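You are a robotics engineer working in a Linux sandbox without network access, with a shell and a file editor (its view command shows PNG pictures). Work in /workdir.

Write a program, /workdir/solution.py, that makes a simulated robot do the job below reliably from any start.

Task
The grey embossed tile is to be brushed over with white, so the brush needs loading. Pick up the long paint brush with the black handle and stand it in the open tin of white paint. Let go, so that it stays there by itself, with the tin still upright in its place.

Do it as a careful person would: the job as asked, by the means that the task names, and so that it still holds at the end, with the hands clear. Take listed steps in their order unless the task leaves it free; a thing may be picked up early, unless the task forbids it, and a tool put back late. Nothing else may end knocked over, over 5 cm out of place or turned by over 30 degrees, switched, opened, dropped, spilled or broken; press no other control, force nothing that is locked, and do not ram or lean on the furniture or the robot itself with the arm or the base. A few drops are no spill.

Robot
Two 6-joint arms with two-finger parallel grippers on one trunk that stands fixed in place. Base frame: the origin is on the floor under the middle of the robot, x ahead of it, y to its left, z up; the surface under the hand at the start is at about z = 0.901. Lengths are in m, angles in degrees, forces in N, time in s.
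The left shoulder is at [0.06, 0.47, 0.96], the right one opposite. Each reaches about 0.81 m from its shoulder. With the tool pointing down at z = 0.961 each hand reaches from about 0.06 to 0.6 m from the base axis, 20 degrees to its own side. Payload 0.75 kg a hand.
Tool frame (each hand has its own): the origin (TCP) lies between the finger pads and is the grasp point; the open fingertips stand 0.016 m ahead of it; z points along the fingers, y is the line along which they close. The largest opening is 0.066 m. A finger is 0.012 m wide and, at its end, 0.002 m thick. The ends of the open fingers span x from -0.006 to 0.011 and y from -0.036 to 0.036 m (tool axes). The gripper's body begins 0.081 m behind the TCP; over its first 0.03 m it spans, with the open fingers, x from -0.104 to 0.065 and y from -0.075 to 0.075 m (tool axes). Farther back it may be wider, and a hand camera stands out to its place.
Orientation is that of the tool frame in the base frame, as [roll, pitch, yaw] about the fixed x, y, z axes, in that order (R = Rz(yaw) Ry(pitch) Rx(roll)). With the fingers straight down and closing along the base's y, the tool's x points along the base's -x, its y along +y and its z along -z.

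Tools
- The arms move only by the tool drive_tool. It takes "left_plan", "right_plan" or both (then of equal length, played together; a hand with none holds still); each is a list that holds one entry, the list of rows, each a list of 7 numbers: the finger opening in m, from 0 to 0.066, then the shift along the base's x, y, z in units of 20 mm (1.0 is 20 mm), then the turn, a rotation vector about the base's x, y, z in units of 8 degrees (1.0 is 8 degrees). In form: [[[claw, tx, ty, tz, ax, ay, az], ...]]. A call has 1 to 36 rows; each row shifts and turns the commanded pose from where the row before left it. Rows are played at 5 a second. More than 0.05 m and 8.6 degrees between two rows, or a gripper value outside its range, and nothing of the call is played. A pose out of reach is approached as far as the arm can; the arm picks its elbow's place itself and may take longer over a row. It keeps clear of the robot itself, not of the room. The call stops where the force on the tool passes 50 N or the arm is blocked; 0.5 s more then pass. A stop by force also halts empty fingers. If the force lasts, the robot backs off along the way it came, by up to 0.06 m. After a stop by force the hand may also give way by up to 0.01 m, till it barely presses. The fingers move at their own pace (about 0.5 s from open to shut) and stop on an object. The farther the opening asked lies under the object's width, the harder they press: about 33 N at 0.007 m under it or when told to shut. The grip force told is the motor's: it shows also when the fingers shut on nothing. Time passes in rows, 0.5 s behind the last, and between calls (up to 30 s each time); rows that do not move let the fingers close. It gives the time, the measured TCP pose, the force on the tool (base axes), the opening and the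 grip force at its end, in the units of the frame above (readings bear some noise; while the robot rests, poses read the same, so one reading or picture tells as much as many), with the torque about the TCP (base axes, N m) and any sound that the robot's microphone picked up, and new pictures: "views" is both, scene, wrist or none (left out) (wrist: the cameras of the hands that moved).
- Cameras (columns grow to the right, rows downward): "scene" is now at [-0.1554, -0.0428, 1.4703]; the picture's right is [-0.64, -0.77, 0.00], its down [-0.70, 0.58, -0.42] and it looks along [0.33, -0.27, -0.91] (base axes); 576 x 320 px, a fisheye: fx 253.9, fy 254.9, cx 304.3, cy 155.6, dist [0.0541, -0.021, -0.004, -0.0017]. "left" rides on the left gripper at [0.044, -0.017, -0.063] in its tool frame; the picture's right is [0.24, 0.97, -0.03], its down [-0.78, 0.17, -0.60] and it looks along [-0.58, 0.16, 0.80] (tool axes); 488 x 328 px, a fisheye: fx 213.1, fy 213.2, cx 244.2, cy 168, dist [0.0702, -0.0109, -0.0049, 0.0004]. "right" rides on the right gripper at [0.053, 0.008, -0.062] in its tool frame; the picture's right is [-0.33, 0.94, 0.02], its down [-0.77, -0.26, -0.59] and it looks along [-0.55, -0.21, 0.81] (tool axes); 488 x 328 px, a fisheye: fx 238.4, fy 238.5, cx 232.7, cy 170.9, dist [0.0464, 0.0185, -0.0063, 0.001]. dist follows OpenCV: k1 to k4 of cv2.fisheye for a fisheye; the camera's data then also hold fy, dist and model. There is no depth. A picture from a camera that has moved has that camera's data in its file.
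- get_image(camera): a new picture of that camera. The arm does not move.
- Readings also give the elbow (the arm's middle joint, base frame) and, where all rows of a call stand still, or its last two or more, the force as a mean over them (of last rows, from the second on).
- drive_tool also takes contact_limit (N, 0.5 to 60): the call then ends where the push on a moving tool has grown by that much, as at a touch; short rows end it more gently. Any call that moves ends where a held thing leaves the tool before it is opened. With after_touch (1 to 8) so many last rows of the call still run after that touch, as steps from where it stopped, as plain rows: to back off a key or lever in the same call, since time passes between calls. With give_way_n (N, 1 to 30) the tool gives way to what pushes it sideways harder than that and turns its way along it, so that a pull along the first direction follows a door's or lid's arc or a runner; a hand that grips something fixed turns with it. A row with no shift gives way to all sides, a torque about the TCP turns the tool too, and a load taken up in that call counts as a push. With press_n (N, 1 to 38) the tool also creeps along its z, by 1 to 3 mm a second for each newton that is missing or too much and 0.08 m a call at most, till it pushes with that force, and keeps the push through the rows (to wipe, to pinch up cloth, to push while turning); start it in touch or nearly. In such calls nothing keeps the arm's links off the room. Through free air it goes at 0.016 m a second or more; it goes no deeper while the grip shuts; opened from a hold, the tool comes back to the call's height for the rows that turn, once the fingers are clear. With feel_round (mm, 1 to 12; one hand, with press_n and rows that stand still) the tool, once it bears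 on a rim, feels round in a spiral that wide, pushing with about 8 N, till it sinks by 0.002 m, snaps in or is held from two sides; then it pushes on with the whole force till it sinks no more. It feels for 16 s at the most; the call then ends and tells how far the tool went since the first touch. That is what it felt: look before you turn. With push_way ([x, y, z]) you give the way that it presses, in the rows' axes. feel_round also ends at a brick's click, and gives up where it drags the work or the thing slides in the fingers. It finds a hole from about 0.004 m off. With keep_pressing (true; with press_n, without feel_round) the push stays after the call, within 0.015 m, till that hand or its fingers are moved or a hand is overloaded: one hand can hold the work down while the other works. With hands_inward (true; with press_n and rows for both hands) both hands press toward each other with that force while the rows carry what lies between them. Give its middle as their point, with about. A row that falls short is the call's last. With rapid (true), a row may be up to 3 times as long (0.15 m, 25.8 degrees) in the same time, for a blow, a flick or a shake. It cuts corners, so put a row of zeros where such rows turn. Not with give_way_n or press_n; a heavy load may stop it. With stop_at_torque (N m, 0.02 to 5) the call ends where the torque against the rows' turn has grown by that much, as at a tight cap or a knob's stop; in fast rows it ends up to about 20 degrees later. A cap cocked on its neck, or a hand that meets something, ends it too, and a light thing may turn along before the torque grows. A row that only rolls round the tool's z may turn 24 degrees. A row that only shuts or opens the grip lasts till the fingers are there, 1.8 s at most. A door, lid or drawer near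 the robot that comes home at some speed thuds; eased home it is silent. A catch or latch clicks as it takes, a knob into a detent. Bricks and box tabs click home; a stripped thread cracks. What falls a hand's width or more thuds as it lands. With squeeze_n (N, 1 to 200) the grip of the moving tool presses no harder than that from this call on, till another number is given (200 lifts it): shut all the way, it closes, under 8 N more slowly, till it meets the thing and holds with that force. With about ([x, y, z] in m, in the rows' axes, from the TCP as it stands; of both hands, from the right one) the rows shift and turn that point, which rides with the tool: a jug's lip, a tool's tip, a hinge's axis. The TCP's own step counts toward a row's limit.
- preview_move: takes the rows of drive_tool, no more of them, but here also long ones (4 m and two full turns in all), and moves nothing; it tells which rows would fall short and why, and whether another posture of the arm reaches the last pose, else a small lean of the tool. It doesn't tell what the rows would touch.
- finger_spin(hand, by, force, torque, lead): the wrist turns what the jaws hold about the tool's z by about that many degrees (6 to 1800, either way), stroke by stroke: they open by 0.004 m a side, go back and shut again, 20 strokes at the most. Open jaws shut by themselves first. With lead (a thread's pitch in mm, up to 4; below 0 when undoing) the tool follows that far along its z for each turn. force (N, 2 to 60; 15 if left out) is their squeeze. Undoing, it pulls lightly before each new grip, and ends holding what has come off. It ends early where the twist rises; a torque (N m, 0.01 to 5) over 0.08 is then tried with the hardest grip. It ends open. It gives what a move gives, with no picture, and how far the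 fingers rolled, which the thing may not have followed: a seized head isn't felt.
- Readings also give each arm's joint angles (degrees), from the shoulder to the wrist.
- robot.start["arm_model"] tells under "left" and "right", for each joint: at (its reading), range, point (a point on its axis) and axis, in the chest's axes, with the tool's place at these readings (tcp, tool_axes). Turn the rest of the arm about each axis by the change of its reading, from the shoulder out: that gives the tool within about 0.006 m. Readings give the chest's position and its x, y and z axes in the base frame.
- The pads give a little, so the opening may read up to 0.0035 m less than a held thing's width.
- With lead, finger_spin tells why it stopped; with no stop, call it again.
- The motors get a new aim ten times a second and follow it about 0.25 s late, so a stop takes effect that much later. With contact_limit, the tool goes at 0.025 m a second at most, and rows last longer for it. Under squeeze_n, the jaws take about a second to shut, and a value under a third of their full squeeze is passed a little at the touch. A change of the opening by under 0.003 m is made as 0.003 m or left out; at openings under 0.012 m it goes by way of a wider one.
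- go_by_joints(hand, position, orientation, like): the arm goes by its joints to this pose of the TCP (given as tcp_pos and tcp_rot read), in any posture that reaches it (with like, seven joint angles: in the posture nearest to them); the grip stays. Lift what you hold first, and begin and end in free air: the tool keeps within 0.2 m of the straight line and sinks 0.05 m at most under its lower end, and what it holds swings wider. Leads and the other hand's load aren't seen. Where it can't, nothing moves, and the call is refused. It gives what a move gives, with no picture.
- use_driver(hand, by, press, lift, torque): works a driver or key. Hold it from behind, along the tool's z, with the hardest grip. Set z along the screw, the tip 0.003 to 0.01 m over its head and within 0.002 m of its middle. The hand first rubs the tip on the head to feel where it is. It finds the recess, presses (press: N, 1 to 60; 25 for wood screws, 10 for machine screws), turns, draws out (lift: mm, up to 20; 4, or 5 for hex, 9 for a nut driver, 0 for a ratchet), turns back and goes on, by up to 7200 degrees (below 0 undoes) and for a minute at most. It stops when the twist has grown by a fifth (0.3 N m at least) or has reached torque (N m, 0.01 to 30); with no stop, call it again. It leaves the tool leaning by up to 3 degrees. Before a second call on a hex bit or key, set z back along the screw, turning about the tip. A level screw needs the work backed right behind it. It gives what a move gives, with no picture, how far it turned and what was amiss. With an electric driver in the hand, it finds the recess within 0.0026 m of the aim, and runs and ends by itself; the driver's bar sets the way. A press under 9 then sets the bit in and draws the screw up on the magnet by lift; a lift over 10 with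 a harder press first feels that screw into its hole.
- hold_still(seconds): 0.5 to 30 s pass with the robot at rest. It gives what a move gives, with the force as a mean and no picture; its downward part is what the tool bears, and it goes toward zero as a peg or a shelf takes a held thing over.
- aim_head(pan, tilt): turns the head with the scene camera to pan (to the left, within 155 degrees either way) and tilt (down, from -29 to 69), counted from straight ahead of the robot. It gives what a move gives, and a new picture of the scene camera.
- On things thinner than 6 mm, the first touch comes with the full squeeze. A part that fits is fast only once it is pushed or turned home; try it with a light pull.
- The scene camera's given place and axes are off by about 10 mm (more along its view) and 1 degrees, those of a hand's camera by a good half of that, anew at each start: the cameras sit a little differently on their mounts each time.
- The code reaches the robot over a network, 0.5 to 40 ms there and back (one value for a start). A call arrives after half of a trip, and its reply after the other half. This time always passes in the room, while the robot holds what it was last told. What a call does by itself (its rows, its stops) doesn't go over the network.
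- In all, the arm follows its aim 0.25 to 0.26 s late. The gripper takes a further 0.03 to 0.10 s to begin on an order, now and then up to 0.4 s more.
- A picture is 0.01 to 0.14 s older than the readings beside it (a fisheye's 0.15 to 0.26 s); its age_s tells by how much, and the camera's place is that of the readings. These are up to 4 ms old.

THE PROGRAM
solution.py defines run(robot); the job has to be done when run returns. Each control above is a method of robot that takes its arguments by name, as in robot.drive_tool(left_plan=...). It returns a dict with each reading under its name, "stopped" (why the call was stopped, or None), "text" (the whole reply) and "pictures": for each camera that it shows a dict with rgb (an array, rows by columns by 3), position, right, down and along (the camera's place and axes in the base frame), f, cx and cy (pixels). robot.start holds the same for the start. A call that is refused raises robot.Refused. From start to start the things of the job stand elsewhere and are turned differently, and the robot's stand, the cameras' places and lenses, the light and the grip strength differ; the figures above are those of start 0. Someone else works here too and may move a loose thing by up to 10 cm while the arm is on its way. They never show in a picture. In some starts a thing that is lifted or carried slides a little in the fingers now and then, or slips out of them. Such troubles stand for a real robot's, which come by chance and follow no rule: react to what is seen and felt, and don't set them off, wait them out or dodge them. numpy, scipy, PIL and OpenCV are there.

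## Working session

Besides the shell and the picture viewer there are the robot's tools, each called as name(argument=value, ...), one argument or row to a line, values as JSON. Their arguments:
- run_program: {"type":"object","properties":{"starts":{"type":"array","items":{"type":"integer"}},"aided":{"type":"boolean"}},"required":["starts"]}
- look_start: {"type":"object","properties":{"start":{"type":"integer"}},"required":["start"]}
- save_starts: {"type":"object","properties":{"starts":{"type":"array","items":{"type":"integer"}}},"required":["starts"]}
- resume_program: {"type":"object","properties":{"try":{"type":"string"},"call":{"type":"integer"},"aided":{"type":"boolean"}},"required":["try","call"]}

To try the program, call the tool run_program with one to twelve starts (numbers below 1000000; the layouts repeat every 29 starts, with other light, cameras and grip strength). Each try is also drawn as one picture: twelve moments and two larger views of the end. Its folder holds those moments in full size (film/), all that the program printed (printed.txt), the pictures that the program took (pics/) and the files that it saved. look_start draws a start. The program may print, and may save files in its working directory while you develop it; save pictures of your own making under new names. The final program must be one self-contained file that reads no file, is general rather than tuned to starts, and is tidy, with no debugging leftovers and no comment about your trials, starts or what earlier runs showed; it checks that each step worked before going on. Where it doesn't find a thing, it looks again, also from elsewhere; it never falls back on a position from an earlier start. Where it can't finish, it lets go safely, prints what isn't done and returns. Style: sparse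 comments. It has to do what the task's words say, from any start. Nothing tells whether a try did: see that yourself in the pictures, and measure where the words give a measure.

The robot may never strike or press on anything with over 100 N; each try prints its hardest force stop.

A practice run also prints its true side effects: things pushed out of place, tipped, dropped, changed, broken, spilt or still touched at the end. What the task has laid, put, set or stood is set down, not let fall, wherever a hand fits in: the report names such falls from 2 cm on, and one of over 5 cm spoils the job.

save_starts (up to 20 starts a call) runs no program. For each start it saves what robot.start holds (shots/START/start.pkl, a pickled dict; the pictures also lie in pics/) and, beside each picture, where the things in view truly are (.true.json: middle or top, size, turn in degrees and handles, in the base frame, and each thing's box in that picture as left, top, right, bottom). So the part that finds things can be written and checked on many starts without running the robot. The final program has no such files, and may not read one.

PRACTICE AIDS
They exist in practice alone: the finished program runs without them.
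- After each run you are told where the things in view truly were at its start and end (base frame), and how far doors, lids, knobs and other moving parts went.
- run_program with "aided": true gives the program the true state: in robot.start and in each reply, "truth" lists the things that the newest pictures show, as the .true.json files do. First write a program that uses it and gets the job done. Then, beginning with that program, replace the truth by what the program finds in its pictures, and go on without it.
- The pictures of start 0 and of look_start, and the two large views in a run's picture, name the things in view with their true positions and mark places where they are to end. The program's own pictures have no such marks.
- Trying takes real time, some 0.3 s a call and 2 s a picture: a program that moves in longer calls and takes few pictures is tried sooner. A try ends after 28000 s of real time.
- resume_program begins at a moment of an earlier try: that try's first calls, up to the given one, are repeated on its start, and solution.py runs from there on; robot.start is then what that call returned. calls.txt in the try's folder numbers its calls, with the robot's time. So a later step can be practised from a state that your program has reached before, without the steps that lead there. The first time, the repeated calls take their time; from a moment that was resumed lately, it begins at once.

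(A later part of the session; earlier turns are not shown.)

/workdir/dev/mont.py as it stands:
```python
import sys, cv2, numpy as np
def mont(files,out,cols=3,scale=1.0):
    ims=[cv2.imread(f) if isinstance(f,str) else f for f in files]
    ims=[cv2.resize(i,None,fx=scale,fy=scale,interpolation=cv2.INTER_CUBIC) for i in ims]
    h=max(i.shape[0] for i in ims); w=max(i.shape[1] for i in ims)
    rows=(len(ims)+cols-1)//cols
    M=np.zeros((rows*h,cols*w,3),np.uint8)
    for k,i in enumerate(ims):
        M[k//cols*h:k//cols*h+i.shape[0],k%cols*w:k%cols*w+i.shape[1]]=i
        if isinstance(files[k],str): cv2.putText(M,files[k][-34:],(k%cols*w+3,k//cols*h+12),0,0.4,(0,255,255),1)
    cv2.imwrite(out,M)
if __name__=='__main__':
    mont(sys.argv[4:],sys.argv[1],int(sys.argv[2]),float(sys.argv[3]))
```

View /tmp/m1.png

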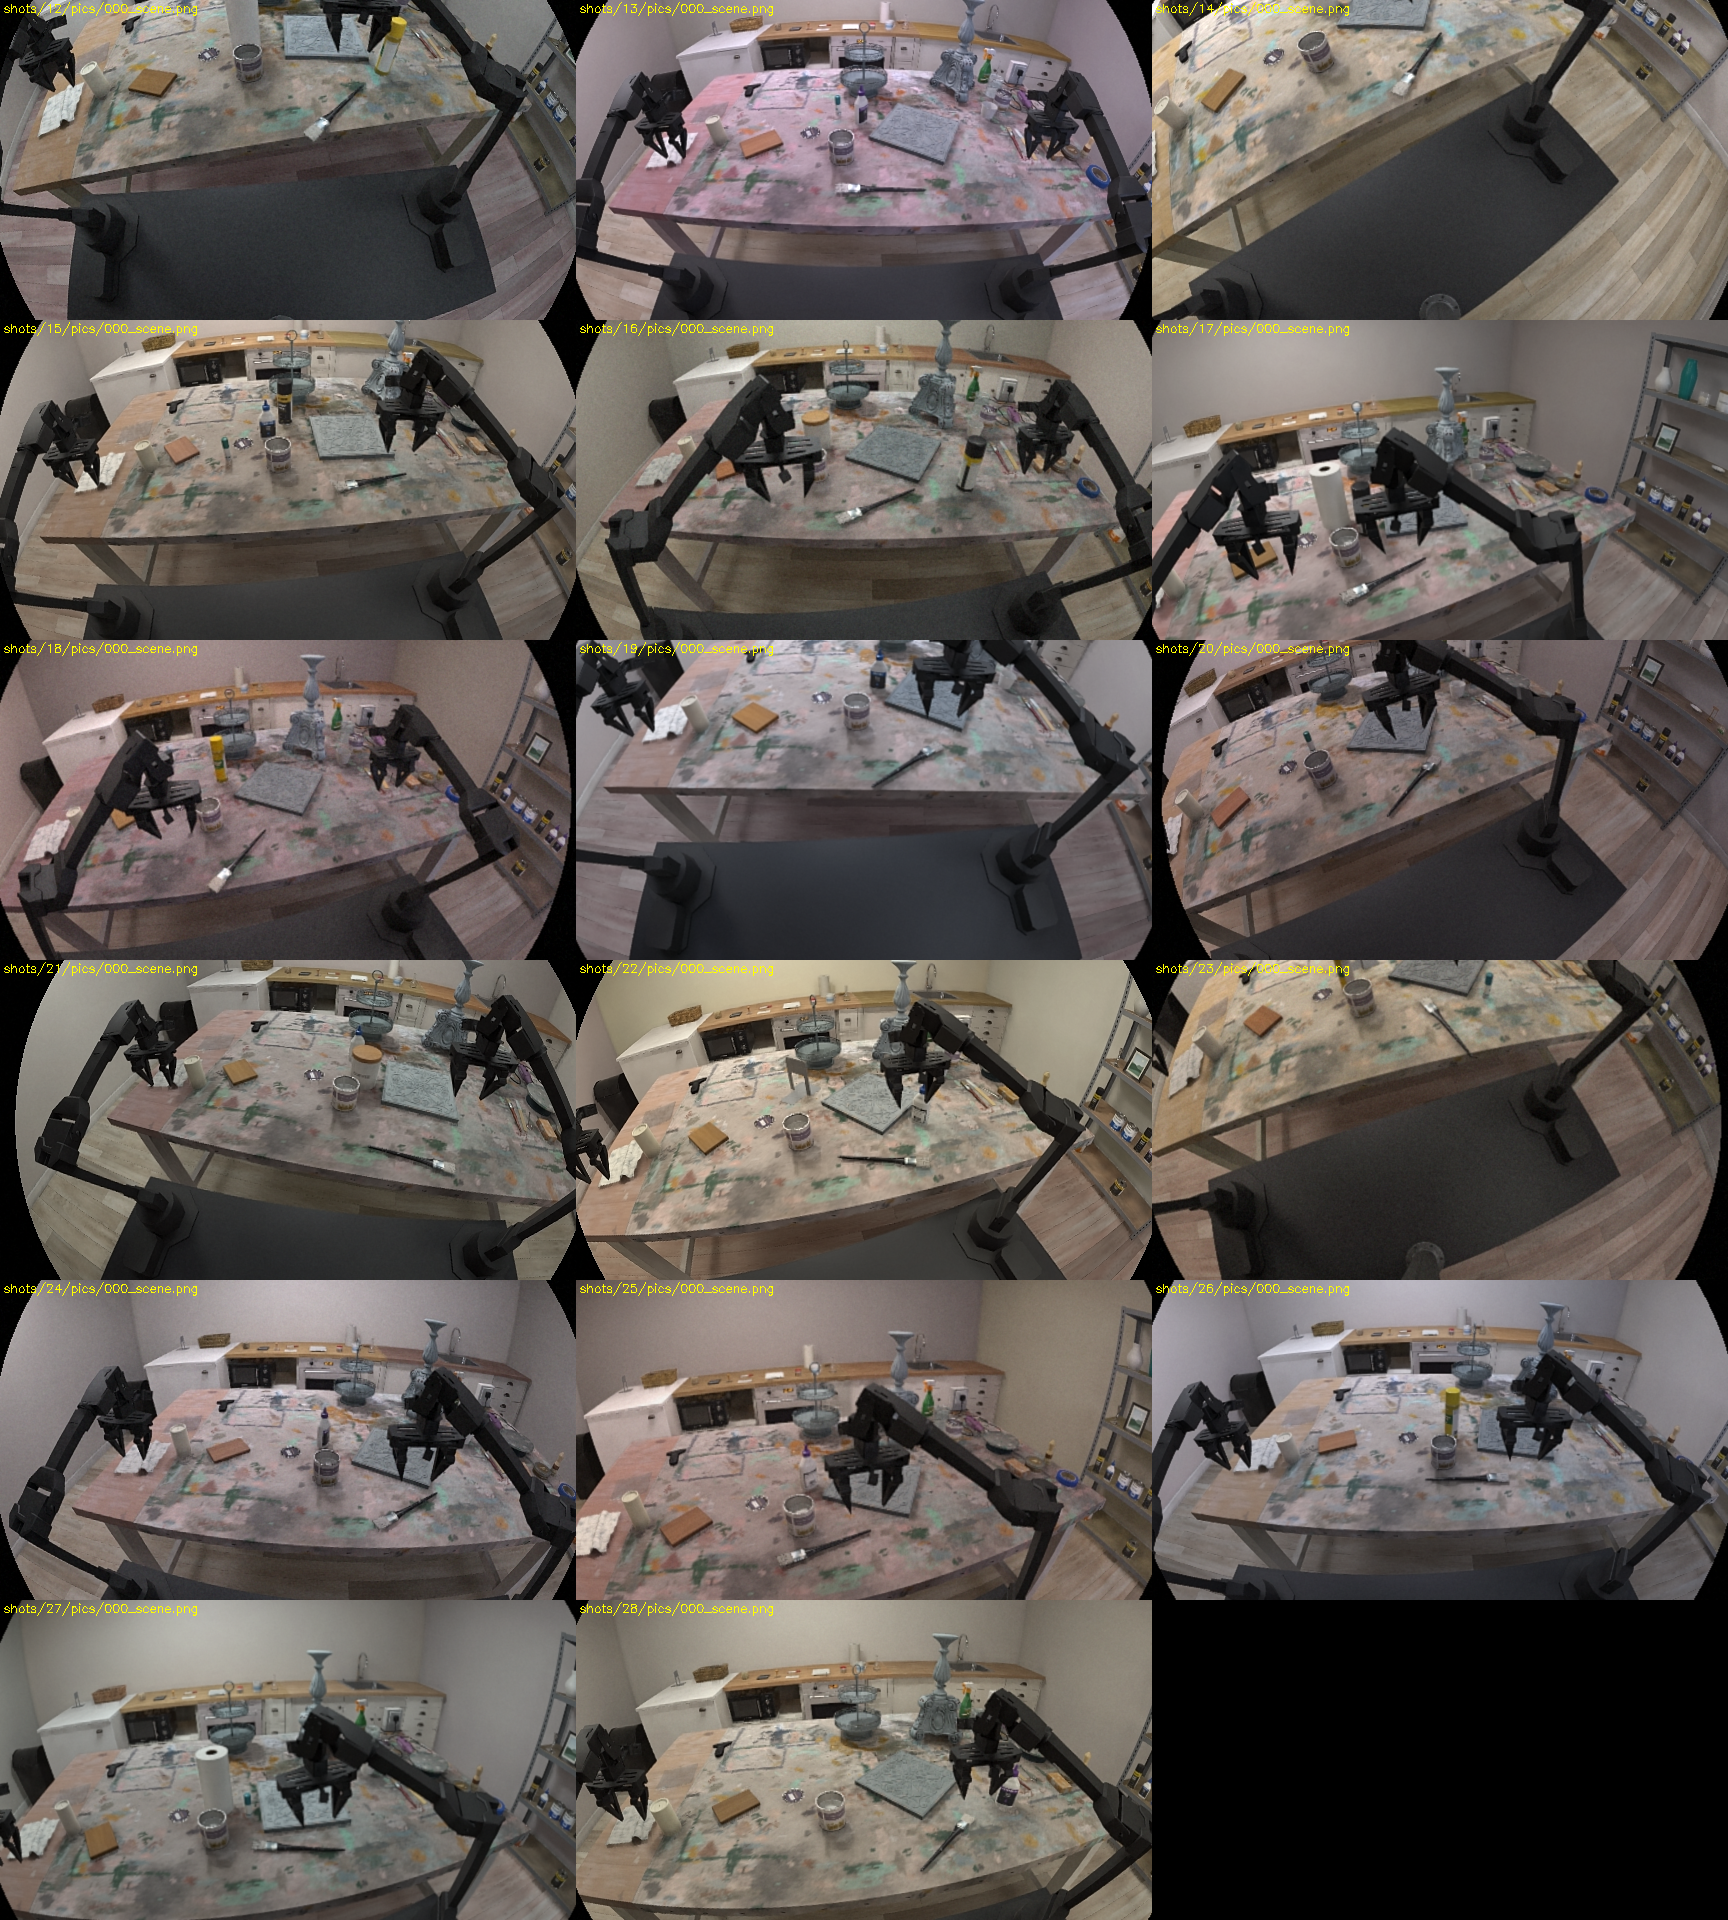

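View /tmp/m2.png

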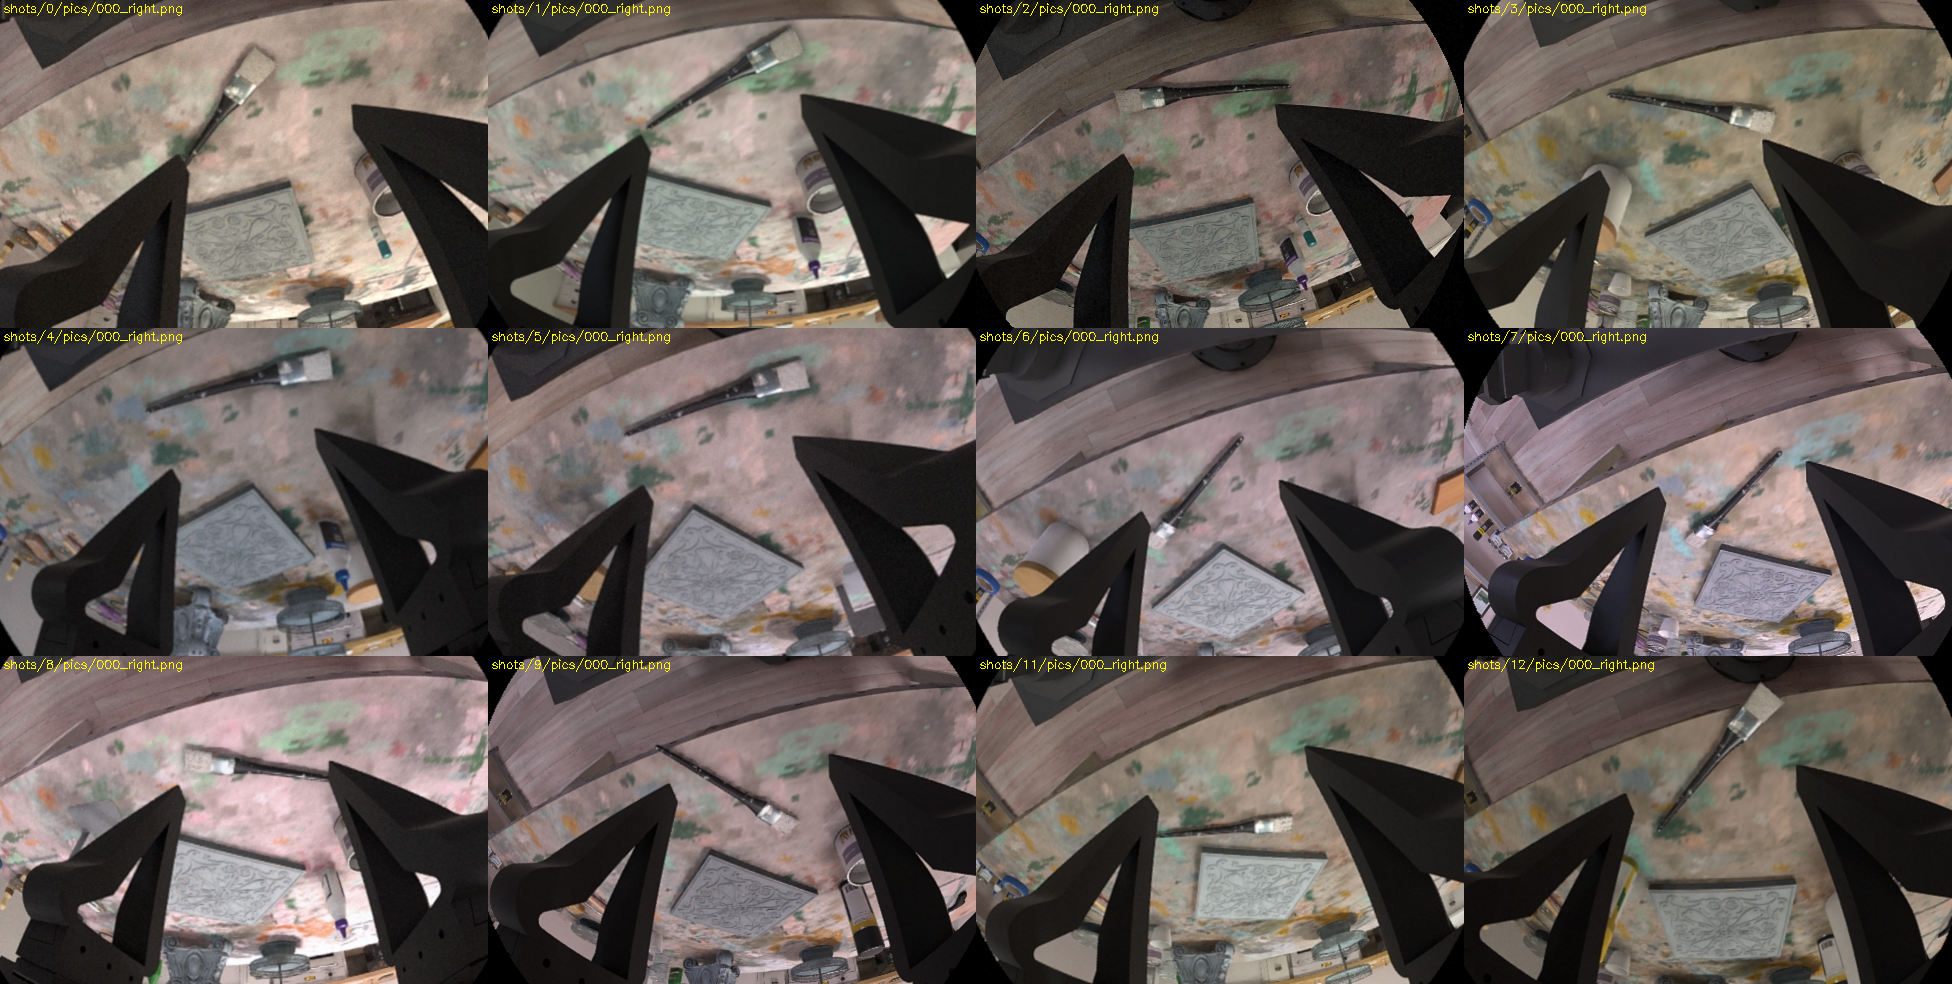

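```bash
cd /workdir; cat > dev/kin.py <<'E'
import numpy as np
from scipy.spatial.transform import Rotation
UP=np.array([0,0,1.])
SH=np.array([0.06,-0.47,0.96]); L1=0.3059; L2=0.30; L3=0.2; CR=np.radians(11.27)
LO=np.radians([-175,-104,2,-175,-105,-175]); HI=np.radians([175,70,178,175,126,175])
def rz(a): c,s=np.cos(a),np.sin(a); return np.array([[c,-s,0],[s,c,0],[0,0,1]])
def ry(a): c,s=np.cos(a),np.sin(a); return np.array([[c,0,s],[0,1,0],[-s,0,c]])
def fk(q):
    B=rz(q[0]); F=B@ry(q[1]+q[2]); R=F@rz(q[3])@ry(q[4])@rz(q[5])
    return SH+L1*(B@ry(q[1]+CR))[:,2]+L2*F[:,2]+L3*R[:,2],R
def ik(p,R):
    w=p-L3*R[:,2]-SH; D=np.linalg.norm(w)
    c=(D*D-L1*L1-L2*L2)/(2*L1*L2)
    if abs(c)>1: return []
    b=np.arccos(c); q1=np.arctan2(w[1],w[0])
    up=np.arccos(w[2]/D)-np.arctan2(L2*np.sin(b),L1+L2*c)
    W=(rz(q1)@ry(up+b)).T@R
    out=[]
    for s in (1,-1):
        q=np.array([q1,up-CR,b+CR,np.arctan2(s*W[1,2],s*W[0,2]),s*np.arccos(np.clip(W[2,2],-1,1)),np.arctan2(s*W[2,1],-s*W[2,0])])
        if (q>LO).all() and (q<HI).all(): out.append(q)
    return out
def tool(az,pitch):
    # pitch: tool z from straight down toward azimuth az; -x is ahead/up
    return rz(az)@ry(np.pi-pitch)
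E
cat > /tmp/a.py <<'E'
import sys; sys.path.insert(0,'dev')
from kin import *
import json,pickle
np.set_printoptions(precision=3,suppress=True,linewidth=200)
s=pickle.load(open('shots/0/start.pkl','rb'))
q=np.radians(np.delete(s['right_joint angles'],2)); print(fk(q),s['right_tcp_pos'],np.degrees(ik(*fk(q))))
for i in range(29):
    d={o['name']:o for o in json.load(open(f'shots/{i}/pics/000_scene.true.json'))['things']}
    b=d['long black brush'];n=d['white paint tin']
    y=np.radians(b['yaw']); dd=np.array([np.cos(y),np.sin(y),0])
    g=np.array(b['centre'])-0.02*dd
    for al in (30,25,20,15,10,0):
        r=ik(g,tool(y,np.radians(al))); r2=ik(g+0.06*UP,tool(y,np.radians(al)))
        if r and r2: break
    t=np.array(n['centre']); v=t-SH; az=np.arctan2(v[1],v[0])
    out=[]
    for off in (-25,25):
      for lean in (10,15,20,25,30,35):
        a=az+np.radians(off); h=np.array([np.cos(a),np.sin(a),0]); l=np.radians(lean)
        d2=h*np.sin(l)-UP*np.cos(l)
        R=tool(a,l+np.radians(90-al))@rz(np.pi)
        r3=ik(t+UP*0.06-0.165*d2,R)
        if r3: break
      out.append((lean,np.degrees(r3[0]).round() if r3 else None))
    print(i,round(np.hypot(*v[:2]),3),al,np.degrees(r[0]).round() if r else None,out)
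E
python3 /tmp/a.py
```

```text
(array([ 0.283, -0.213,  1.181]), array([[-1.   , -0.002, -0.012],
       [-0.001,  1.   , -0.008],
       [ 0.012, -0.008, -1.   ]])) [0.2829, -0.213, 1.1816] [[ 49.    1.9  63.8   0.2 115.1  49. ]]
0 0.664 30 [   9.   18.  101.   27.   78. -127.] [(10, array([  52.,   24.,   60.,  -53.,   44., -122.])), (10, array([ 30.,  24.,  60.,  53.,  44., 122.]))]
1 0.629 30 [  16.    4.  119.   35.   61. -108.] [(10, array([  48.,   16.,   71.,  -56.,   43., -118.])), (10, array([ 24.,  16.,  71.,  56.,  43., 118.]))]
2 0.679 30 [ 52.  31.  81. -14.  95. 154.] [(10, array([  51.,   28.,   55.,  -52.,   44., -124.])), (10, array([ 30.,  28.,  55.,  52.,  44., 124.]))]
3 0.683 30 [  8.  -6. 133.  39.  42. -84.] [(10, array([  51.,   29.,   52.,  -50.,   45., -126.])), (10, array([ 30.,  29.,  52.,  50.,  45., 126.]))]
4 0.613 30 [ 23.  -6. 136.  41.  43. -91.] [(10, array([  53.,   13.,   79.,  -61.,   41., -112.])), (10, array([ 29.,  13.,  79.,  61.,  41., 112.]))]
5 0.652 30 [ 29.   2. 126.  39.  45. -91.] [(10, array([  56.,   21.,   66.,  -56.,   42., -118.])), (10, array([ 33.,  21.,  66.,  56.,  42., 118.]))]
6 0.721 30 [ 46.  19. 100. -32.  68. 112.] [(10, array([  55.,   43.,   30.,  -44.,   51., -136.])), (10, array([ 35.,  43.,  30.,  44.,  51., 136.]))]
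7 0.757 30 [ 49.  32.  80. -30.  76. 110.] [(20, array([  59.,   41.,   41.,  -65.,   40., -115.])), (20, array([ 36.,  41.,  41.,  65.,  40., 115.]))]
8 0.717 15 [ 44.  48.  46.  -7.  99. 150.] [(10, array([  53.,   35.,   53.,  -79.,   36., -100.])), (10, array([ 32.,  35.,  53.,  79.,  36., 100.]))]
9 0.692 30 [ 25.   0. 125.  21.  28. -37.] [(10, array([  51.,   32.,   45.,  -48.,   48., -130.])), (10, array([ 30.,  32.,  45.,  48.,  48., 130.]))]
10 0.717 30 [ 35.  54.  39.  30.  92. -99.] [(10, array([  54.,   40.,   35.,  -46.,   49., -133.])), (10, array([ 34.,  40.,  35.,  46.,  49., 133.]))]
11 0.7 30 [  7.  22.  95.  34.  58. -89.] [(10, array([  54.,   34.,   44.,  -48.,   47., -130.])), (10, array([ 33.,  34.,  44.,  48.,  47., 130.]))]
12 0.711 30 [  22.   20.   99.   29.   74. -122.] [(10, array([  56.,   38.,   38.,  -46.,   48., -132.])), (10, array([ 35.,  38.,  38.,  46.,  48., 132.]))]
13 0.725 30 [ 39.  22.  95.  31.  47. -68.] [(10, array([  56.,   48.,   19.,  -41.,   55., -141.])), (10, array([ 36.,  48.,  19.,  41.,  55., 141.]))]
14 0.641 30 [   6.   12.  110.   28.   73. -127.] [(10, array([  50.,   19.,   68.,  -56.,   42., -118.])), (10, array([ 27.,  19.,  68.,  56.,  42., 118.]))]
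15 0.693 30 [   1.   20.   98.   32.   69. -110.] [(10, array([  51.,   32.,   47.,  -48.,   47., -129.])), (10, array([ 30.,  32.,  47.,  48.,  47., 129.]))]
16 0.824 30 [ 27.  40.  65.  31.  74. -93.] [(35, array([ 55.,  51.,  36., -95.,  38., -88.])), (35, array([30., 51., 36., 95., 38., 88.]))]
17 0.697 30 [ 34.  31.  79.  32.  64. -87.] [(10, array([  55.,   33.,   45.,  -48.,   47., -129.])), (10, array([ 34.,  33.,  45.,  48.,  47., 129.]))]
18 0.718 30 [  39.   39.   67.   31.   78. -101.] [(10, array([  54.,   41.,   34.,  -45.,   50., -134.])), (10, array([ 34.,  41.,  34.,  45.,  50., 134.]))]
19 0.676 30 [ 56.  25.  90. -28.  78. 121.] [(10, array([  50.,   27.,   56.,  -52.,   44., -124.])), (10, array([ 28.,  27.,  56.,  52.,  44., 124.]))]
20 0.721 30 [ 53.  22.  94. -29.  77. 120.] [(10, array([  55.,   45.,   23.,  -42.,   54., -139.])), (10, array([ 35.,  45.,  23.,  42.,  54., 139.]))]
21 0.673 30 [ 48.  25.  88. -14.  93. 153.] [(10, array([  53.,   27.,   55.,  -51.,   45., -125.])), (10, array([ 31.,  27.,  55.,  51.,  45., 125.]))]
22 0.664 30 [ 41.  31.  79. -12.  98. 157.] [(10, array([  53.,   24.,   59.,  -52.,   44., -123.])), (10, array([ 31.,  24.,  59.,  52.,  44., 123.]))]
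23 0.648 30 [ 41.  -7. 134. -32.  30.  57.] [(10, array([  51.,   21.,   66.,  -55.,   43., -119.])), (10, array([ 28.,  21.,  66.,  55.,  43., 119.]))]
24 0.71 30 [  10.   29.   81.   28.   83. -120.] [(10, array([  51.,   39.,   33.,  -44.,   51., -135.])), (10, array([ 31.,  39.,  33.,  44.,  51., 135.]))]
25 0.624 30 [ 26.  25.  88.  33.  61. -87.] [(10, array([  49.,   16.,   72.,  -57.,   43., -117.])), (10, array([ 25.,  16.,  72.,  57.,  43., 117.]))]
26 0.638 15 [ 44.  49.  43. -11.  99. 135.] [(10, array([ 50.,  17.,  81., -92.,  37., -84.])), (10, array([25., 17., 81., 92., 37., 84.]))]
27 0.693 30 [ 17.  12. 111.  35.  42. -74.] [(10, array([  52.,   32.,   48.,  -49.,   46., -127.])), (10, array([ 31.,  32.,  48.,  49.,  46., 127.]))]
28 0.674 30 [ 44.   7. 118. -34.  64. 115.] [(10, array([  57.,   27.,   56.,  -52.,   44., -124.])), (10, array([ 35.,  27.,  56.,  52.,  44., 124.]))]
```

```bash
cd /workdir; cat dev/kin.py > solution.py; cat >> solution.py <<'E'
import pickle, os
np.set_printoptions(precision=4,suppress=True,linewidth=200)
LOG=[]
def pose(r): return np.array(r['right_tcp_pos']),Rotation.from_euler('xyz',r['right_tcp_rot'],degrees=True).as_matrix()
def truth(r,n):
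    t=r.get('truth')
    if isinstance(t,dict): t=t.get('things',t)
    for o in t or []:
        if o['name']==n: return o
class A:
    def __init__(s,robot):
        s.robot=robot; s.r=robot.start; s.p,s.R=pose(s.r); s.claw=0.066
    def play(s,poses,tag,views='wrist',**kw):
        rows=[]
        for p,R in poses:
            rows.append([s.claw,*((p-s.p)/0.02),*(Rotation.from_matrix(R@s.R.T).as_rotvec(degrees=True)/8)]); s.p,s.R=p,R
        s.r=r=s.robot.drive_tool(right_plan=[[[float(x) for x in w] for w in rows]],views=views,**kw)
        p,R=pose(r)
        print(tag,len(rows),'t',r['time'],'err',p-s.p,Rotation.from_matrix(R@s.R.T).as_rotvec(degrees=True).round(1),'F',r['right_ft_force'],'w',r['right_gripper_width'],r['right_finger_force'],r['right_joint angles'],r['stopped'])
        b=truth(r,'long black brush')
        if b: print('    brush',b['centre'],b['yaw'],b['tilt'],b['foot_top_z'],'in tool',R.T@(b['centre']-p))
        LOG.append((tag,r)); return r
    def line(s,p,R,tag,step=0.02,**kw):
        rv=Rotation.from_matrix(R@s.R.T).as_rotvec()
        n=int(np.ceil(max(np.linalg.norm(p-s.p)/step,np.linalg.norm(rv)/np.radians(7),1)))
        return s.play([(s.p+(p-s.p)*k/n,Rotation.from_rotvec(rv*k/n).as_matrix()@s.R) for k in range(1,n+1)]+[(p,R)],tag,**kw)
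    def joint(s,p,R,tag,**kw):
        q0=ik(s.p,s.R)[0]; q1=ik(p,R)[0]
        P=[fk(q0+(q1-q0)*k/34) for k in range(1,35)]
        return s.play(P+[P[-1]],tag,**kw)
def run(robot):
    print(os.getcwd(), os.path.exists('/workdir/dev'))
    try: main(robot)
    finally: pickle.dump(LOG,open('log.pkl','wb'))
def main(robot):
    a=A(robot)
    r=robot.aim_head(pan=-12,tilt=45); LOG.append(('head',r)); print(r['text'], r.keys())
    b=truth(r,'long black brush'); n=truth(r,'white paint tin')
    y=np.radians(b['yaw']); d=np.array([np.cos(y),np.sin(y),0]); al=np.radians(25)
    g=np.array(b['centre'])-0.015*d; g[2]=n['foot_top_z'][0]+0.02
    R=tool(y,al)
    a.play([(a.p,a.R)]*2,'still',views='none')
    a.play([(a.p,a.R)]*2,'still',views='none')
    a.joint(g+0.15*UP,R,'above')
    print(a.r['text'])
    a.play([(a.p,a.R)]*2,'still',views='none')
    a.play([(a.p,a.R)]*2,'still',views='none')
    a.line(g+0.08*UP,R,'above2')
    a.line(g+0.04*UP,R,'above3')
    e=pose(a.r)[0]-a.p
    a.line(g+0.01*UP-e,R,'down',step=0.01)
    a.line(g-0.02*UP-e,R,'touch',step=0.003,contact_limit=5,views='both')
    print(a.r['text'])
    a.p,a.R=pose(a.r)
    a.play([(a.p,a.R)]*2,'still',views='none')
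    a.line(a.p+0.003*UP,a.R,'ease')
    a.claw=0; a.play([(a.p,a.R)]*4,'shut')
    a.line(a.p+0.05*UP,a.R,'lift',step=0.01,views='both')
    a.line(np.array([0.33,-0.25,1.2]),a.R,'lift2',views='both')
    t=np.array(n['centre']); t[2]=n['foot_top_z'][1]
    v=t-SH; az=np.arctan2(v[1],v[0])+np.radians(25)*np.sign(a.r['right_joint angles'][6])
    h=np.array([np.cos(az),np.sin(az),0])
    def at(tip,lean):
        l=np.radians(lean); d2=h*np.sin(l)-UP*np.cos(l); R=tool(az,l+np.pi/2-al)@rz(np.pi)
        return tip-0.16*d2-0.011*R[:,2],R
    a.joint(*at(t+0.07*UP-0.08*h,22),'carry',views='both')
    a.line(*at(t+0.05*UP-0.02*h,22),'over',views='both')
    e=pose(a.r)[0]-a.p
    a.line(*at(t+0.02*UP-0.01*h-e,22),'over2',views='both')
    a.line(*at(t-0.02*UP+0.0*h-e,22),'in',views='both',step=0.008)
    a.line(*at(t-0.055*UP+0.015*h-e,25),'in2',views='both',step=0.008)
    a.line(*at(t-0.08*UP+0.025*h-e,28),'in3',views='both',step=0.006)
    a.claw=0.03; a.play([(a.p,a.R)]*4,'open',views='both')
    a.claw=0.066; a.play([(a.p,a.R)]*4,'open',views='both')
    a.line(a.p-0.08*a.R[:,2],a.R,'back',views='both',step=0.01)
    print(a.r['text'])
E
```

```text
(no output)
```

run_program(
  starts=[0],
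  aided=true,
)

```text
start 0: the program ran to its end; ended at 48 s after 24 calls; force stops 0; side effects: brush was dropped, not set down; picture: runs/003_start0/film.png
truly, at the start (base frame, m): long black brush middle [0.396, -0.308, 0.909], turned 127.0 degrees; white paint tin middle [0.56, -0.033, 0.948], turned -94.0 degrees; two-tier stand middle [1.176, -0.157, 1.051], turned -15.0 degrees; pillar candle middle [0.621, 0.579, 0.964], turned -93.0 degrees
truly, at the end (base frame, m): long black brush middle [0.538, 0.026, 0.909], turned 34.0 degrees; white paint tin middle [0.56, -0.033, 0.948], turned -94.0 degrees; two-tier stand middle [1.176, -0.157, 1.051], turned -15.0 degrees; glue stick middle [0.755, -0.021, 0.95], turned -24.0 degrees; white paint lid middle [0.719, 0.098, 0.903], turned -94.0 degrees; pillar candle middle [0.621, 0.579, 0.964], turned -93.0 degrees; embossed tin tile middle [0.707, -0.347, 0.912], turned -86.0 degrees
ush [0.475, -0.034, 1.183] 12.0 109 [1.043, 1.323] in tool [-0.0042 -0.0206  0.0092]
over2 3 t 37.7 err [0.0001 0.0019 0.0026] [0.1 0.7 0.1] F [-0.6, 2.3, 6.0] w 0.0132 33.4 [57.1, 14.1, 0.0, 85.7, -95.8, 40.9, -78.9] None
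    brush [0.485, -0.033, 1.167] 13.0 110 [1.028, 1.307] in tool [-0.005  -0.0211  0.0089]
in 7 t 39.6 err [-0.0021  0.0026  0.0084] [0.6 0.2 0.6] F [1.5, 3.2, 8.3] w 0.0132 33.2 [56.4, 16.8, 0.0, 88.9, -103.8, 41.0, -68.8] None
    brush [0.492, -0.029, 1.132] 15.0 110 [0.993, 1.271] in tool [-0.0061 -0.0216  0.0089]
in2 6 t 41.4 err [-0.002   0.0041  0.0034] [-0.   0.5  0.3] F [1.6, 4.8, 6.9] w 0.0132 32.5 [56.0, 21.5, 0.0, 92.4, -115.6, 44.8, -55.5] None
    brush [0.501, -0.023, 1.089] 17.0 134 [0.98, 1.198] in tool [-0.0053 -0.0236  0.0109]
in3 6 t 43.1 err [-0.0019  0.0033  0.0026] [0.1 0.6 0.8] F [1.6, 3.6, 5.9] w 0.0132 33.0 [55.6, 25.1, 0.0, 95.1, -124.5, 49.4, -45.2] None
    brush [0.504, -0.022, 1.06] 18.0 144 [0.969, 1.15] in tool [-0.0048 -0.0244  0.0116]
open 4 t 44.6 err [-0.0012  0.0031  0.0004] [-0.1  0.7  0.5] F [-0.2, -0.7, 4.3] w 0.0302 0.0 [55.6, 25.3, 0.0, 95.1, -124.4, 49.4, -45.4] None
    brush [0.538, 0.026, 0.909] 34.0 177 [0.9, 0.917] in tool [-0.1553 -0.0608  0.0513]
open 4 t 46.1 err [-0.0011  0.0022  0.0005] [0.  0.6 0.3] F [0.4, -1.4, 4.1] w 0.066 0.2 [55.6, 25.3, 0.0, 95.1, -124.2, 49.7, -45.4] None
    brush [0.538, 0.026, 0.909] 34.0 177 [0.9, 0.917] in tool [-0.1556 -0.0617  0.0509]
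back 9 t 48.5 err [ 0.0025  0.0043 -0.0159] [-1.9  1.4  0.1] F [9.2, 14.6, -4.1] w 0.066 0.0 [62.9, 18.6, 0.0, 110.2, -121.6, 58.5, -43.1] None
    brush [0.538, 0.026, 0.909] 34.0 177 [0.9, 0.917] in tool [-0.1336 -0.0643  0.1305]
time: 48.5
left_tcp_pos: [0.3006, 0.4697, 1.1768]
left_tcp_rot: [179.9, -0.6, -179.9]
left_ft_force: [0.6, -0.3, 0.8]
left_wrist_torque: [-0.05, 0.06, -0.03]
left_gripper_width: 0.066
left_finger_force: 0.0
left_joint angles: [0.1, -17.9, 0.0, 85.8, -0.1, 112.7, 0.1]
left_elbow: [0.025, 0.4699, 1.2641]
right_tcp_pos: [0.4274, -0.07, 1.0415]
right_tcp_rot: [51.0, -88.2, 145.3]
right_ft_force: [9.2, 14.6, -4.1]
right_wrist_torque: [-0.18, 0.23, 0.34]
right_gripper_width: 0.066
right_finger_force: 0.0
right_joint angles: [62.9, 18.6, 0.0, 110.2, -121.6, 58.5, -43.1]
right_elbow: [0.1291, -0.334, 1.225]
right joints allow a turn about the tool's z of: [210.0, -130.0]
chest position: [-0.0002, -0.0, 0.9601]
chest axes: [[1.0, 0.0, 0.0], [0.0, 1.0, 0.0], [0.0, 0.0, 1.0]]
head pan, tilt: [-12.0, 45.0]
```

```bash
cd /workdir; ls runs/003_start0 runs/003_start0/pics | head -60; grep -v '^left\|^chest' runs/003_start0/printed.txt | head -80
```

```text
runs/003_start0:
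calls.txt
film
film.png
log.pkl
pics
printed.txt
solution.py

runs/003_start0/pics:
000_left.json
000_left.png
000_right.json
000_right.png
000_scene.json
000_scene.png
001_scene.json
001_scene.png
004_right.json
004_right.png
008_right.json
008_right.png
009_right.json
009_right.png
010_right.json
010_right.png
012_right.json
012_right.png
012_scene.json
012_scene.png
014_right.json
014_right.png
015_right.json
015_right.png
016_right.json
016_right.png
016_scene.json
016_scene.png
017_right.json
017_right.png
017_scene.json
017_scene.png
018_right.json
018_right.png
018_scene.json
018_scene.png
019_right.json
019_right.png
019_scene.json
019_scene.png
020_right.json
020_right.png
020_scene.json
020_scene.png
021_right.json
021_right.png
021_scene.json
021_scene.png
022_right.json
022_right.png
/workdir/runs/003_start0 True
time: 1.4
right_tcp_pos: [0.2829, -0.213, 1.1816]
right_tcp_rot: [-179.5, -0.6, -179.9]
right_ft_force: [2.3, 2.4, 4.8]
right_wrist_torque: [-0.15, 0.12, -0.02]
right_gripper_width: 0.066
right_finger_force: 0.1
right_joint angles: [49.0, 1.9, 0.0, 63.8, 0.2, 115.1, 49.0]
right_elbow: [0.106, -0.4169, 1.2579]
head pan, tilt: [-12.0, 45.0] dict_keys(['stopped', 'text', 'time', 'left_tcp_pos', 'left_tcp_rot', 'left_ft_force', 'left_wrist_torque', 'left_gripper_width', 'left_finger_force', 'left_joint angles', 'left_elbow', 'right_tcp_pos', 'right_tcp_rot', 'right_ft_force', 'right_wrist_torque', 'right_gripper_width', 'right_finger_force', 'right_joint angles', 'right_elbow', 'chest position', 'chest axes', 'head pan, tilt', 'truth', 'pictures'])
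still 2 t 2.3 err [0. 0. 0.] [0. 0. 0.] F [2.1, 2.6, 5.0] w 0.066 0.0 [49.0, 1.9, 0.0, 63.8, 0.2, 115.1, 49.0] None
    brush [0.396, -0.308, 0.909] 127.0 3 [0.9, 0.917] in tool [-0.1158 -0.0928  0.2722]
still 2 t 3.2 err [0. 0. 0.] [0. 0. 0.] F [2.4, 2.4, 4.6] w 0.066 0.1 [49.0, 1.9, 0.0, 63.8, 0.2, 115.1, 49.0] None
    brush [0.396, -0.308, 0.909] 127.0 3 [0.9, 0.917] in tool [-0.1158 -0.0928  0.2722]
above 35 t 10.7 err [-0.0023 -0.0025  0.0042] [-0.3  1.   0.2] F [1.2, 0.7, 6.6] w 0.066 0.0 [11.6, 8.9, 0.0, 79.5, 22.9, 102.9, -112.4] None
    brush [0.396, -0.308, 0.909] 127.0 3 [0.9, 0.917] in tool [ 0.0572 -0.0063  0.1567]
time: 10.7
right_tcp_pos: [0.4027, -0.3225, 1.0752]
right_tcp_rot: [178.9, 25.4, -53.3]
right_ft_force: [1.2, 0.7, 6.6]
right_wrist_torque: [-0.15, 0.13, 0.06]
right_gripper_width: 0.066
right_finger_force: 0.0
right_joint angles: [11.6, 8.9, 0.0, 79.5, 22.9, 102.9, -112.4]
right_elbow: [0.163, -0.4491, 1.247]
right joints allow a turn about the tool's z of: [280.0, -60.0]
head pan, tilt: [-12.0, 45.0]
still 2 t 11.7 err [-0.0021 -0.0025  0.0037] [-0.3  1.   0.4] F [-1.0, 0.7, 3.4] w 0.066 0.1 [11.6, 9.0, 0.0, 79.5, 22.9, 102.9, -112.7] None
    brush [0.396, -0.308, 0.909] 127.0 3 [0.9, 0.917] in tool [ 0.0569 -0.0062  0.1563]
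still 2 t 12.6 err [-0.0021 -0.0025  0.0037] [-0.3  1.   0.4] F [0.5, 0.6, 4.5] w 0.066 0.1 [11.6, 9.0, 0.0, 79.5, 22.9, 102.9, -112.7] None
    brush [0.396, -0.308, 0.909] 127.0 3 [0.9, 0.917] in tool [ 0.0569 -0.0062  0.1563]
above2 5 t 14.1 err [-0.0013 -0.0015  0.005 ] [0.  1.1 0.3] F [3.7, 1.4, 7.1] w 0.066 0.1 [11.6, 10.3, 0.0, 90.9, 22.5, 91.2, -117.6] None
    brush [0.396, -0.308, 0.909] 127.0 3 [0.9, 0.917] in tool [ 0.0282 -0.0036  0.094 ]
above3 4 t 15.4 err [-0.0012 -0.0015  0.0048] [-0.1  1.   0.3] F [3.4, 1.0, 6.5] w 0.066 0.0 [11.6, 12.3, 0.0, 96.1, 22.5, 84.6, -120.3] None
    brush [0.396, -0.308, 0.909] 127.0 3 [0.9, 0.917] in tool [ 0.0105 -0.0029  0.0579]
down 5 t 17.0 err [-0.0006 -0.0026  0.0043] [-0.2  1.1  0.3] F [4.0, 0.0, 6.8] w 0.066 0.1 [11.6, 15.1, 0.0, 99.2, 22.8, 79.1, -122.5] None
    brush [0.396, -0.308, 0.909] 127.0 3 [0.9, 0.917] in tool [-0.0055 -0.0006  0.0264]
touch 12 t 18.4 err [-0.001  -0.0025  0.0293] [0.  0.9 0.5] F [0.5, -1.0, 0.3] w 0.066 0.1 [11.6, 15.3, 0.0, 99.9, 23.1, 78.2, -123.3] stopped in row 5 (right hand): the force on the tool changed by as much as was asked; the commanded pose now lies on the row's line, as far along as the tool got
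    brush [0.396, -0.308, 0.909] 127.0 3 [0.9, 0.917] in tool [-0.0073 -0.0008  0.0218]
time: 18.4
right_tcp_pos: [0.4053, -0.321, 0.9255]
right_tcp_rot: [179.2, 25.6, -52.8]
right_ft_force: [0.5, -1.0, 0.3]
right_wrist_torque: [-0.03, -0.57, -0.09]
right_gripper_width: 0.066
right_finger_force: 0.1
right_joint angles: [11.6, 15.3, 0.0, 99.9, 23.1, 78.2, -123.3]
right_elbow: [0.1939, -0.4431, 1.234]
right joints allow a turn about the tool's z of: [290.0, -50.0]
head pan, tilt: [-12.0, 45.0]
stopped in row 5 (right hand): the force on the tool changed by as much as was asked; the commanded pose now lies on the row's line, as far along as the tool got
still 2 t 19.4 err [-0.0019 -0.0004  0.0005] [-0.2  0.8 -0.6] F [-3.4, -2.1, -1.4] w 0.066 0.0 [11.6, 15.3, 0.0, 99.9, 23.1, 78.8, -122.5] None
    brush [0.396, -0.308, 0.909] 127.0 3 [0.9, 0.917] in tool [-0.0062 -0.0026  0.0219]
ease 2 t 20.3 err [-0.0031 -0.0006 -0.002 ] [-0.3  1.2 -0.5] F [-8.0, -1.1, -4.3] w 0.066 0.0 [11.6, 15.3, 0.0, 99.9, 23.0, 79.2, -122.4] None
    brush [0.396, -0.308, 0.909] 127.0 3 [0.9, 0.917] in tool [-0.0054 -0.0038  0.022 ]
shut 4 t 22.0 err [-0.0035 -0.0011 -0.0017] [-0.5  1.5 -0.5] F [-0.7, -1.5, 0.1] w 0.0132 33.3 [11.6, 15.3, 0.0, 99.8, 22.9, 79.4, -122.2] None
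    brush [0.39, -0.312, 0.909] 128.0 3 [0.9, 0.918] in tool [-0.0057  0.0027  0.0228]
lift 7 t 24.0 err [-0.0023 -0.0006 -0.0115] [-0.8  2.6 -0.5] F [-2.0, -0.6, -10.4] w 0.0132 33.0 [11.6, 13.4, 0.0, 94.5, 22.4, 87.1, -118.9] None
    brush [0.391, -0.311, 0.949] 128.0 2 [0.94, 0.958] in tool [-0.0059  0.0022  0.0233]
lift2 14 t 27.3 err [0.0005 0.0005 0.0008] [-0.5  0.3 -0.4] F [-15.9, -8.1, -17.6] w 0.0132 32.9 [25.4, 5.8, 0.0, 58.8, 28.4, 118.9, -88.3] None
    brush [0.323, -0.233, 1.183] 126.0 5 [1.174, 1.192] in tool [-0.0084 -0.0044  0.0236]
carry 35 t 35.0 err [ 0.0035  0.0059 -0.0113] [-1.   1.5 -0.1] F [6.9, 13.8, 3.9] w 0.0132 33.0 [64.2, 5.2, 0.0, 91.4, -89.5, 48.0, -86.1] None
    brush [0.421, -0.048, 1.199] 11.0 109 [1.059, 1.339] in tool [-0.0027 -0.0196  0.0085]
over 5 t 36.5 err [-0.0004  0.0021 -0.0059] [-0.7  1.3  0.3] F [-10.4, -14.5, -4.5] w 0.0132 32.9 [58.3, 12.5, 0.0, 84.5, -91.2, 41.8, -84.9] None
    brush [0.475, -0.034, 1.183] 12.0 109 [1.043, 1.323] in tool [-0.0042 -0.0206  0.0092]
over2 3 t 37.7 err [0.0001 0.0019 0.0026] [0.1 0.7 0.1] F [-0.6, 2.3, 6.0] w 0.0132 33.4 [57.1, 14.1, 0.0, 85.7, -95.8, 40.9, -78.9] None
    brush [0.485, -0.033, 1.167] 13.0 110 [1.028, 1.307] in tool [-0.005  -0.0211  0.0089]
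in 7 t 39.6 err [-0.0021  0.0026  0.0084] [0.6 0.2 0.6] F [1.5, 3.2, 8.3] w 0.0132 33.2 [56.4, 16.8, 0.0, 88.9, -103.8, 41.0, -68.8] None
    brush [0.492, -0.029, 1.132] 15.0 110 [0.993, 1.271] in tool [-0.0061 -0.0216  0.0089]
in2 6 t 41.4 err [-0.002   0.0041  0.0034] [-0.   0.5  0.3] F [1.6, 4.8, 6.9] w 0.0132 32.5 [56.0, 21.5, 0.0, 92.4, -115.6, 44.8, -55.5] None
    brush [0.501, -0.023, 1.089] 17.0 134 [0.98, 1.198] in tool [-0.0053 -0.0236  0.0109]
in3 6 t 43.1 err [-0.0019  0.0033  0.0026] [0.1 0.6 0.8] F [1.6, 3.6, 5.9] w 0.0132 33.0 [55.6, 25.1, 0.0, 95.1, -124.5, 49.4, -45.2] None
    brush [0.504, -0.022, 1.06] 18.0 144 [0.969, 1.15] in tool [-0.0048 -0.0244  0.0116]
open 4 t 44.6 err [-0.0012  0.0031  0.0004] [-0.1  0.7  0.5] F [-0.2, -0.7, 4.3] w 0.0302 0.0 [55.6, 25.3, 0.0, 95.1, -124.4, 49.4, -45.4] None
    brush [0.538, 0.026, 0.909] 34.0 177 [0.9, 0.917] in tool [-0.1553 -0.0608  0.0513]
open 4 t 46.1 err [-0.0011  0.0022  0.0005] [0.  0.6 0.3] F [0.4, -1.4, 4.1] w 0.066 0.2 [55.6, 25.3, 0.0, 95.1, -124.2, 49.7, -45.4] None
    brush [0.538, 0.026, 0.909] 34.0 177 [0.9, 0.917] in tool [-0.1556 -0.0617  0.0509]
back 9 t 48.5 err [ 0.0025  0.0043 -0.0159] [-1.9  1.4  0.1] F [9.2, 14.6, -4.1] w 0.066 0.0 [62.9, 18.6, 0.0, 110.2, -121.6, 58.5, -43.1] None
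    brush [0.538, 0.026, 0.909] 34.0 177 [0.9, 0.917] in tool [-0.1336 -0.0643  0.1305]
```

View /workdir/runs/003_start0/film.png

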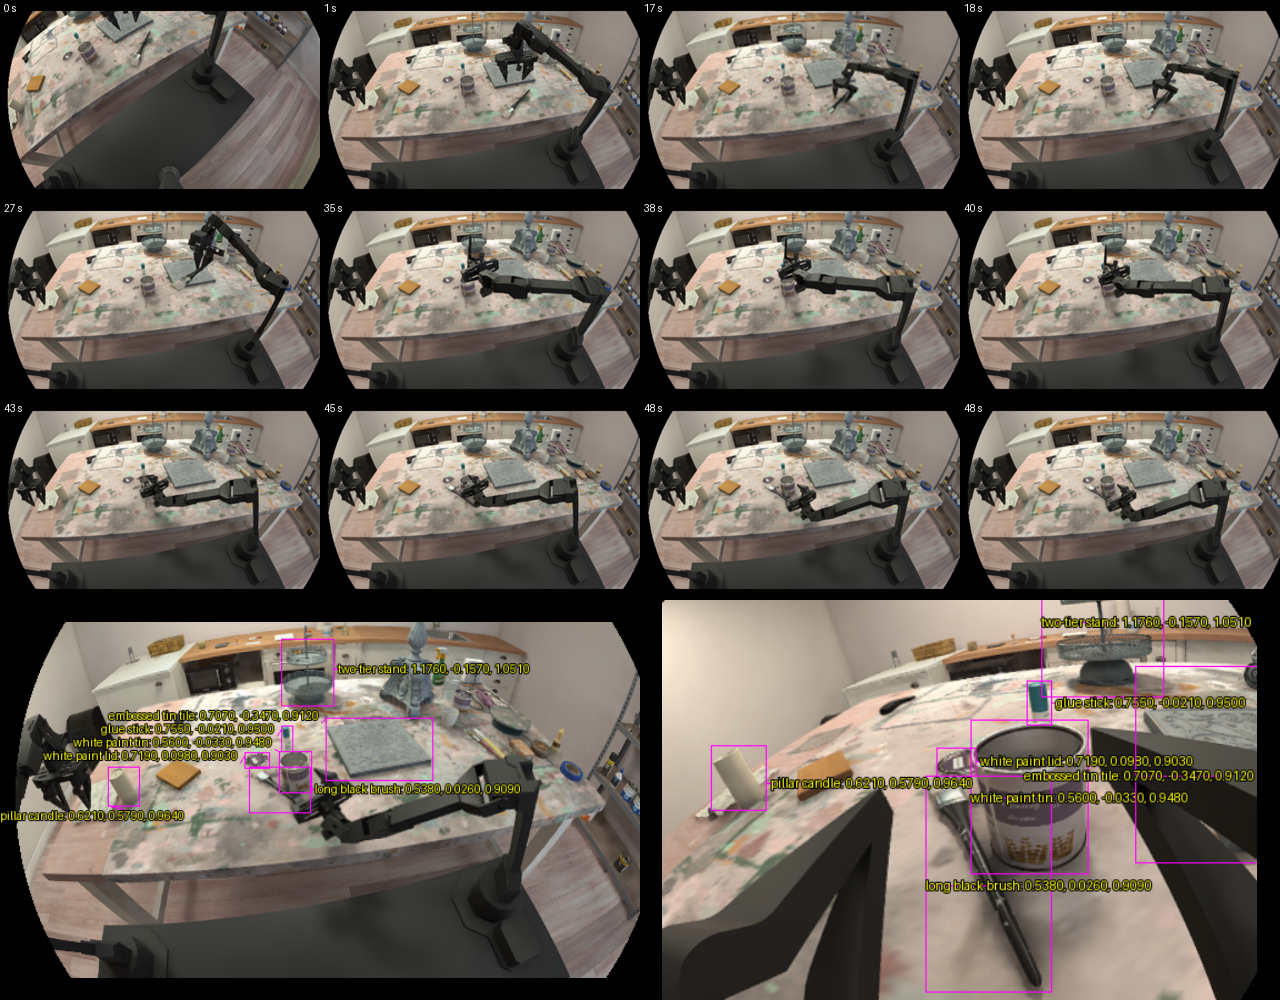

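```bash
cd /workdir; P=runs/003_start0/pics; python3 dev/mont.py /tmp/m1.png 3 1.25 $P/004_right.png $P/009_right.png $P/012_right.png $P/015_right.png $P/017_right.png $P/018_right.png $P/019_right.png $P/020_right.png $P/021_right.png
```

```text
(no output)
```

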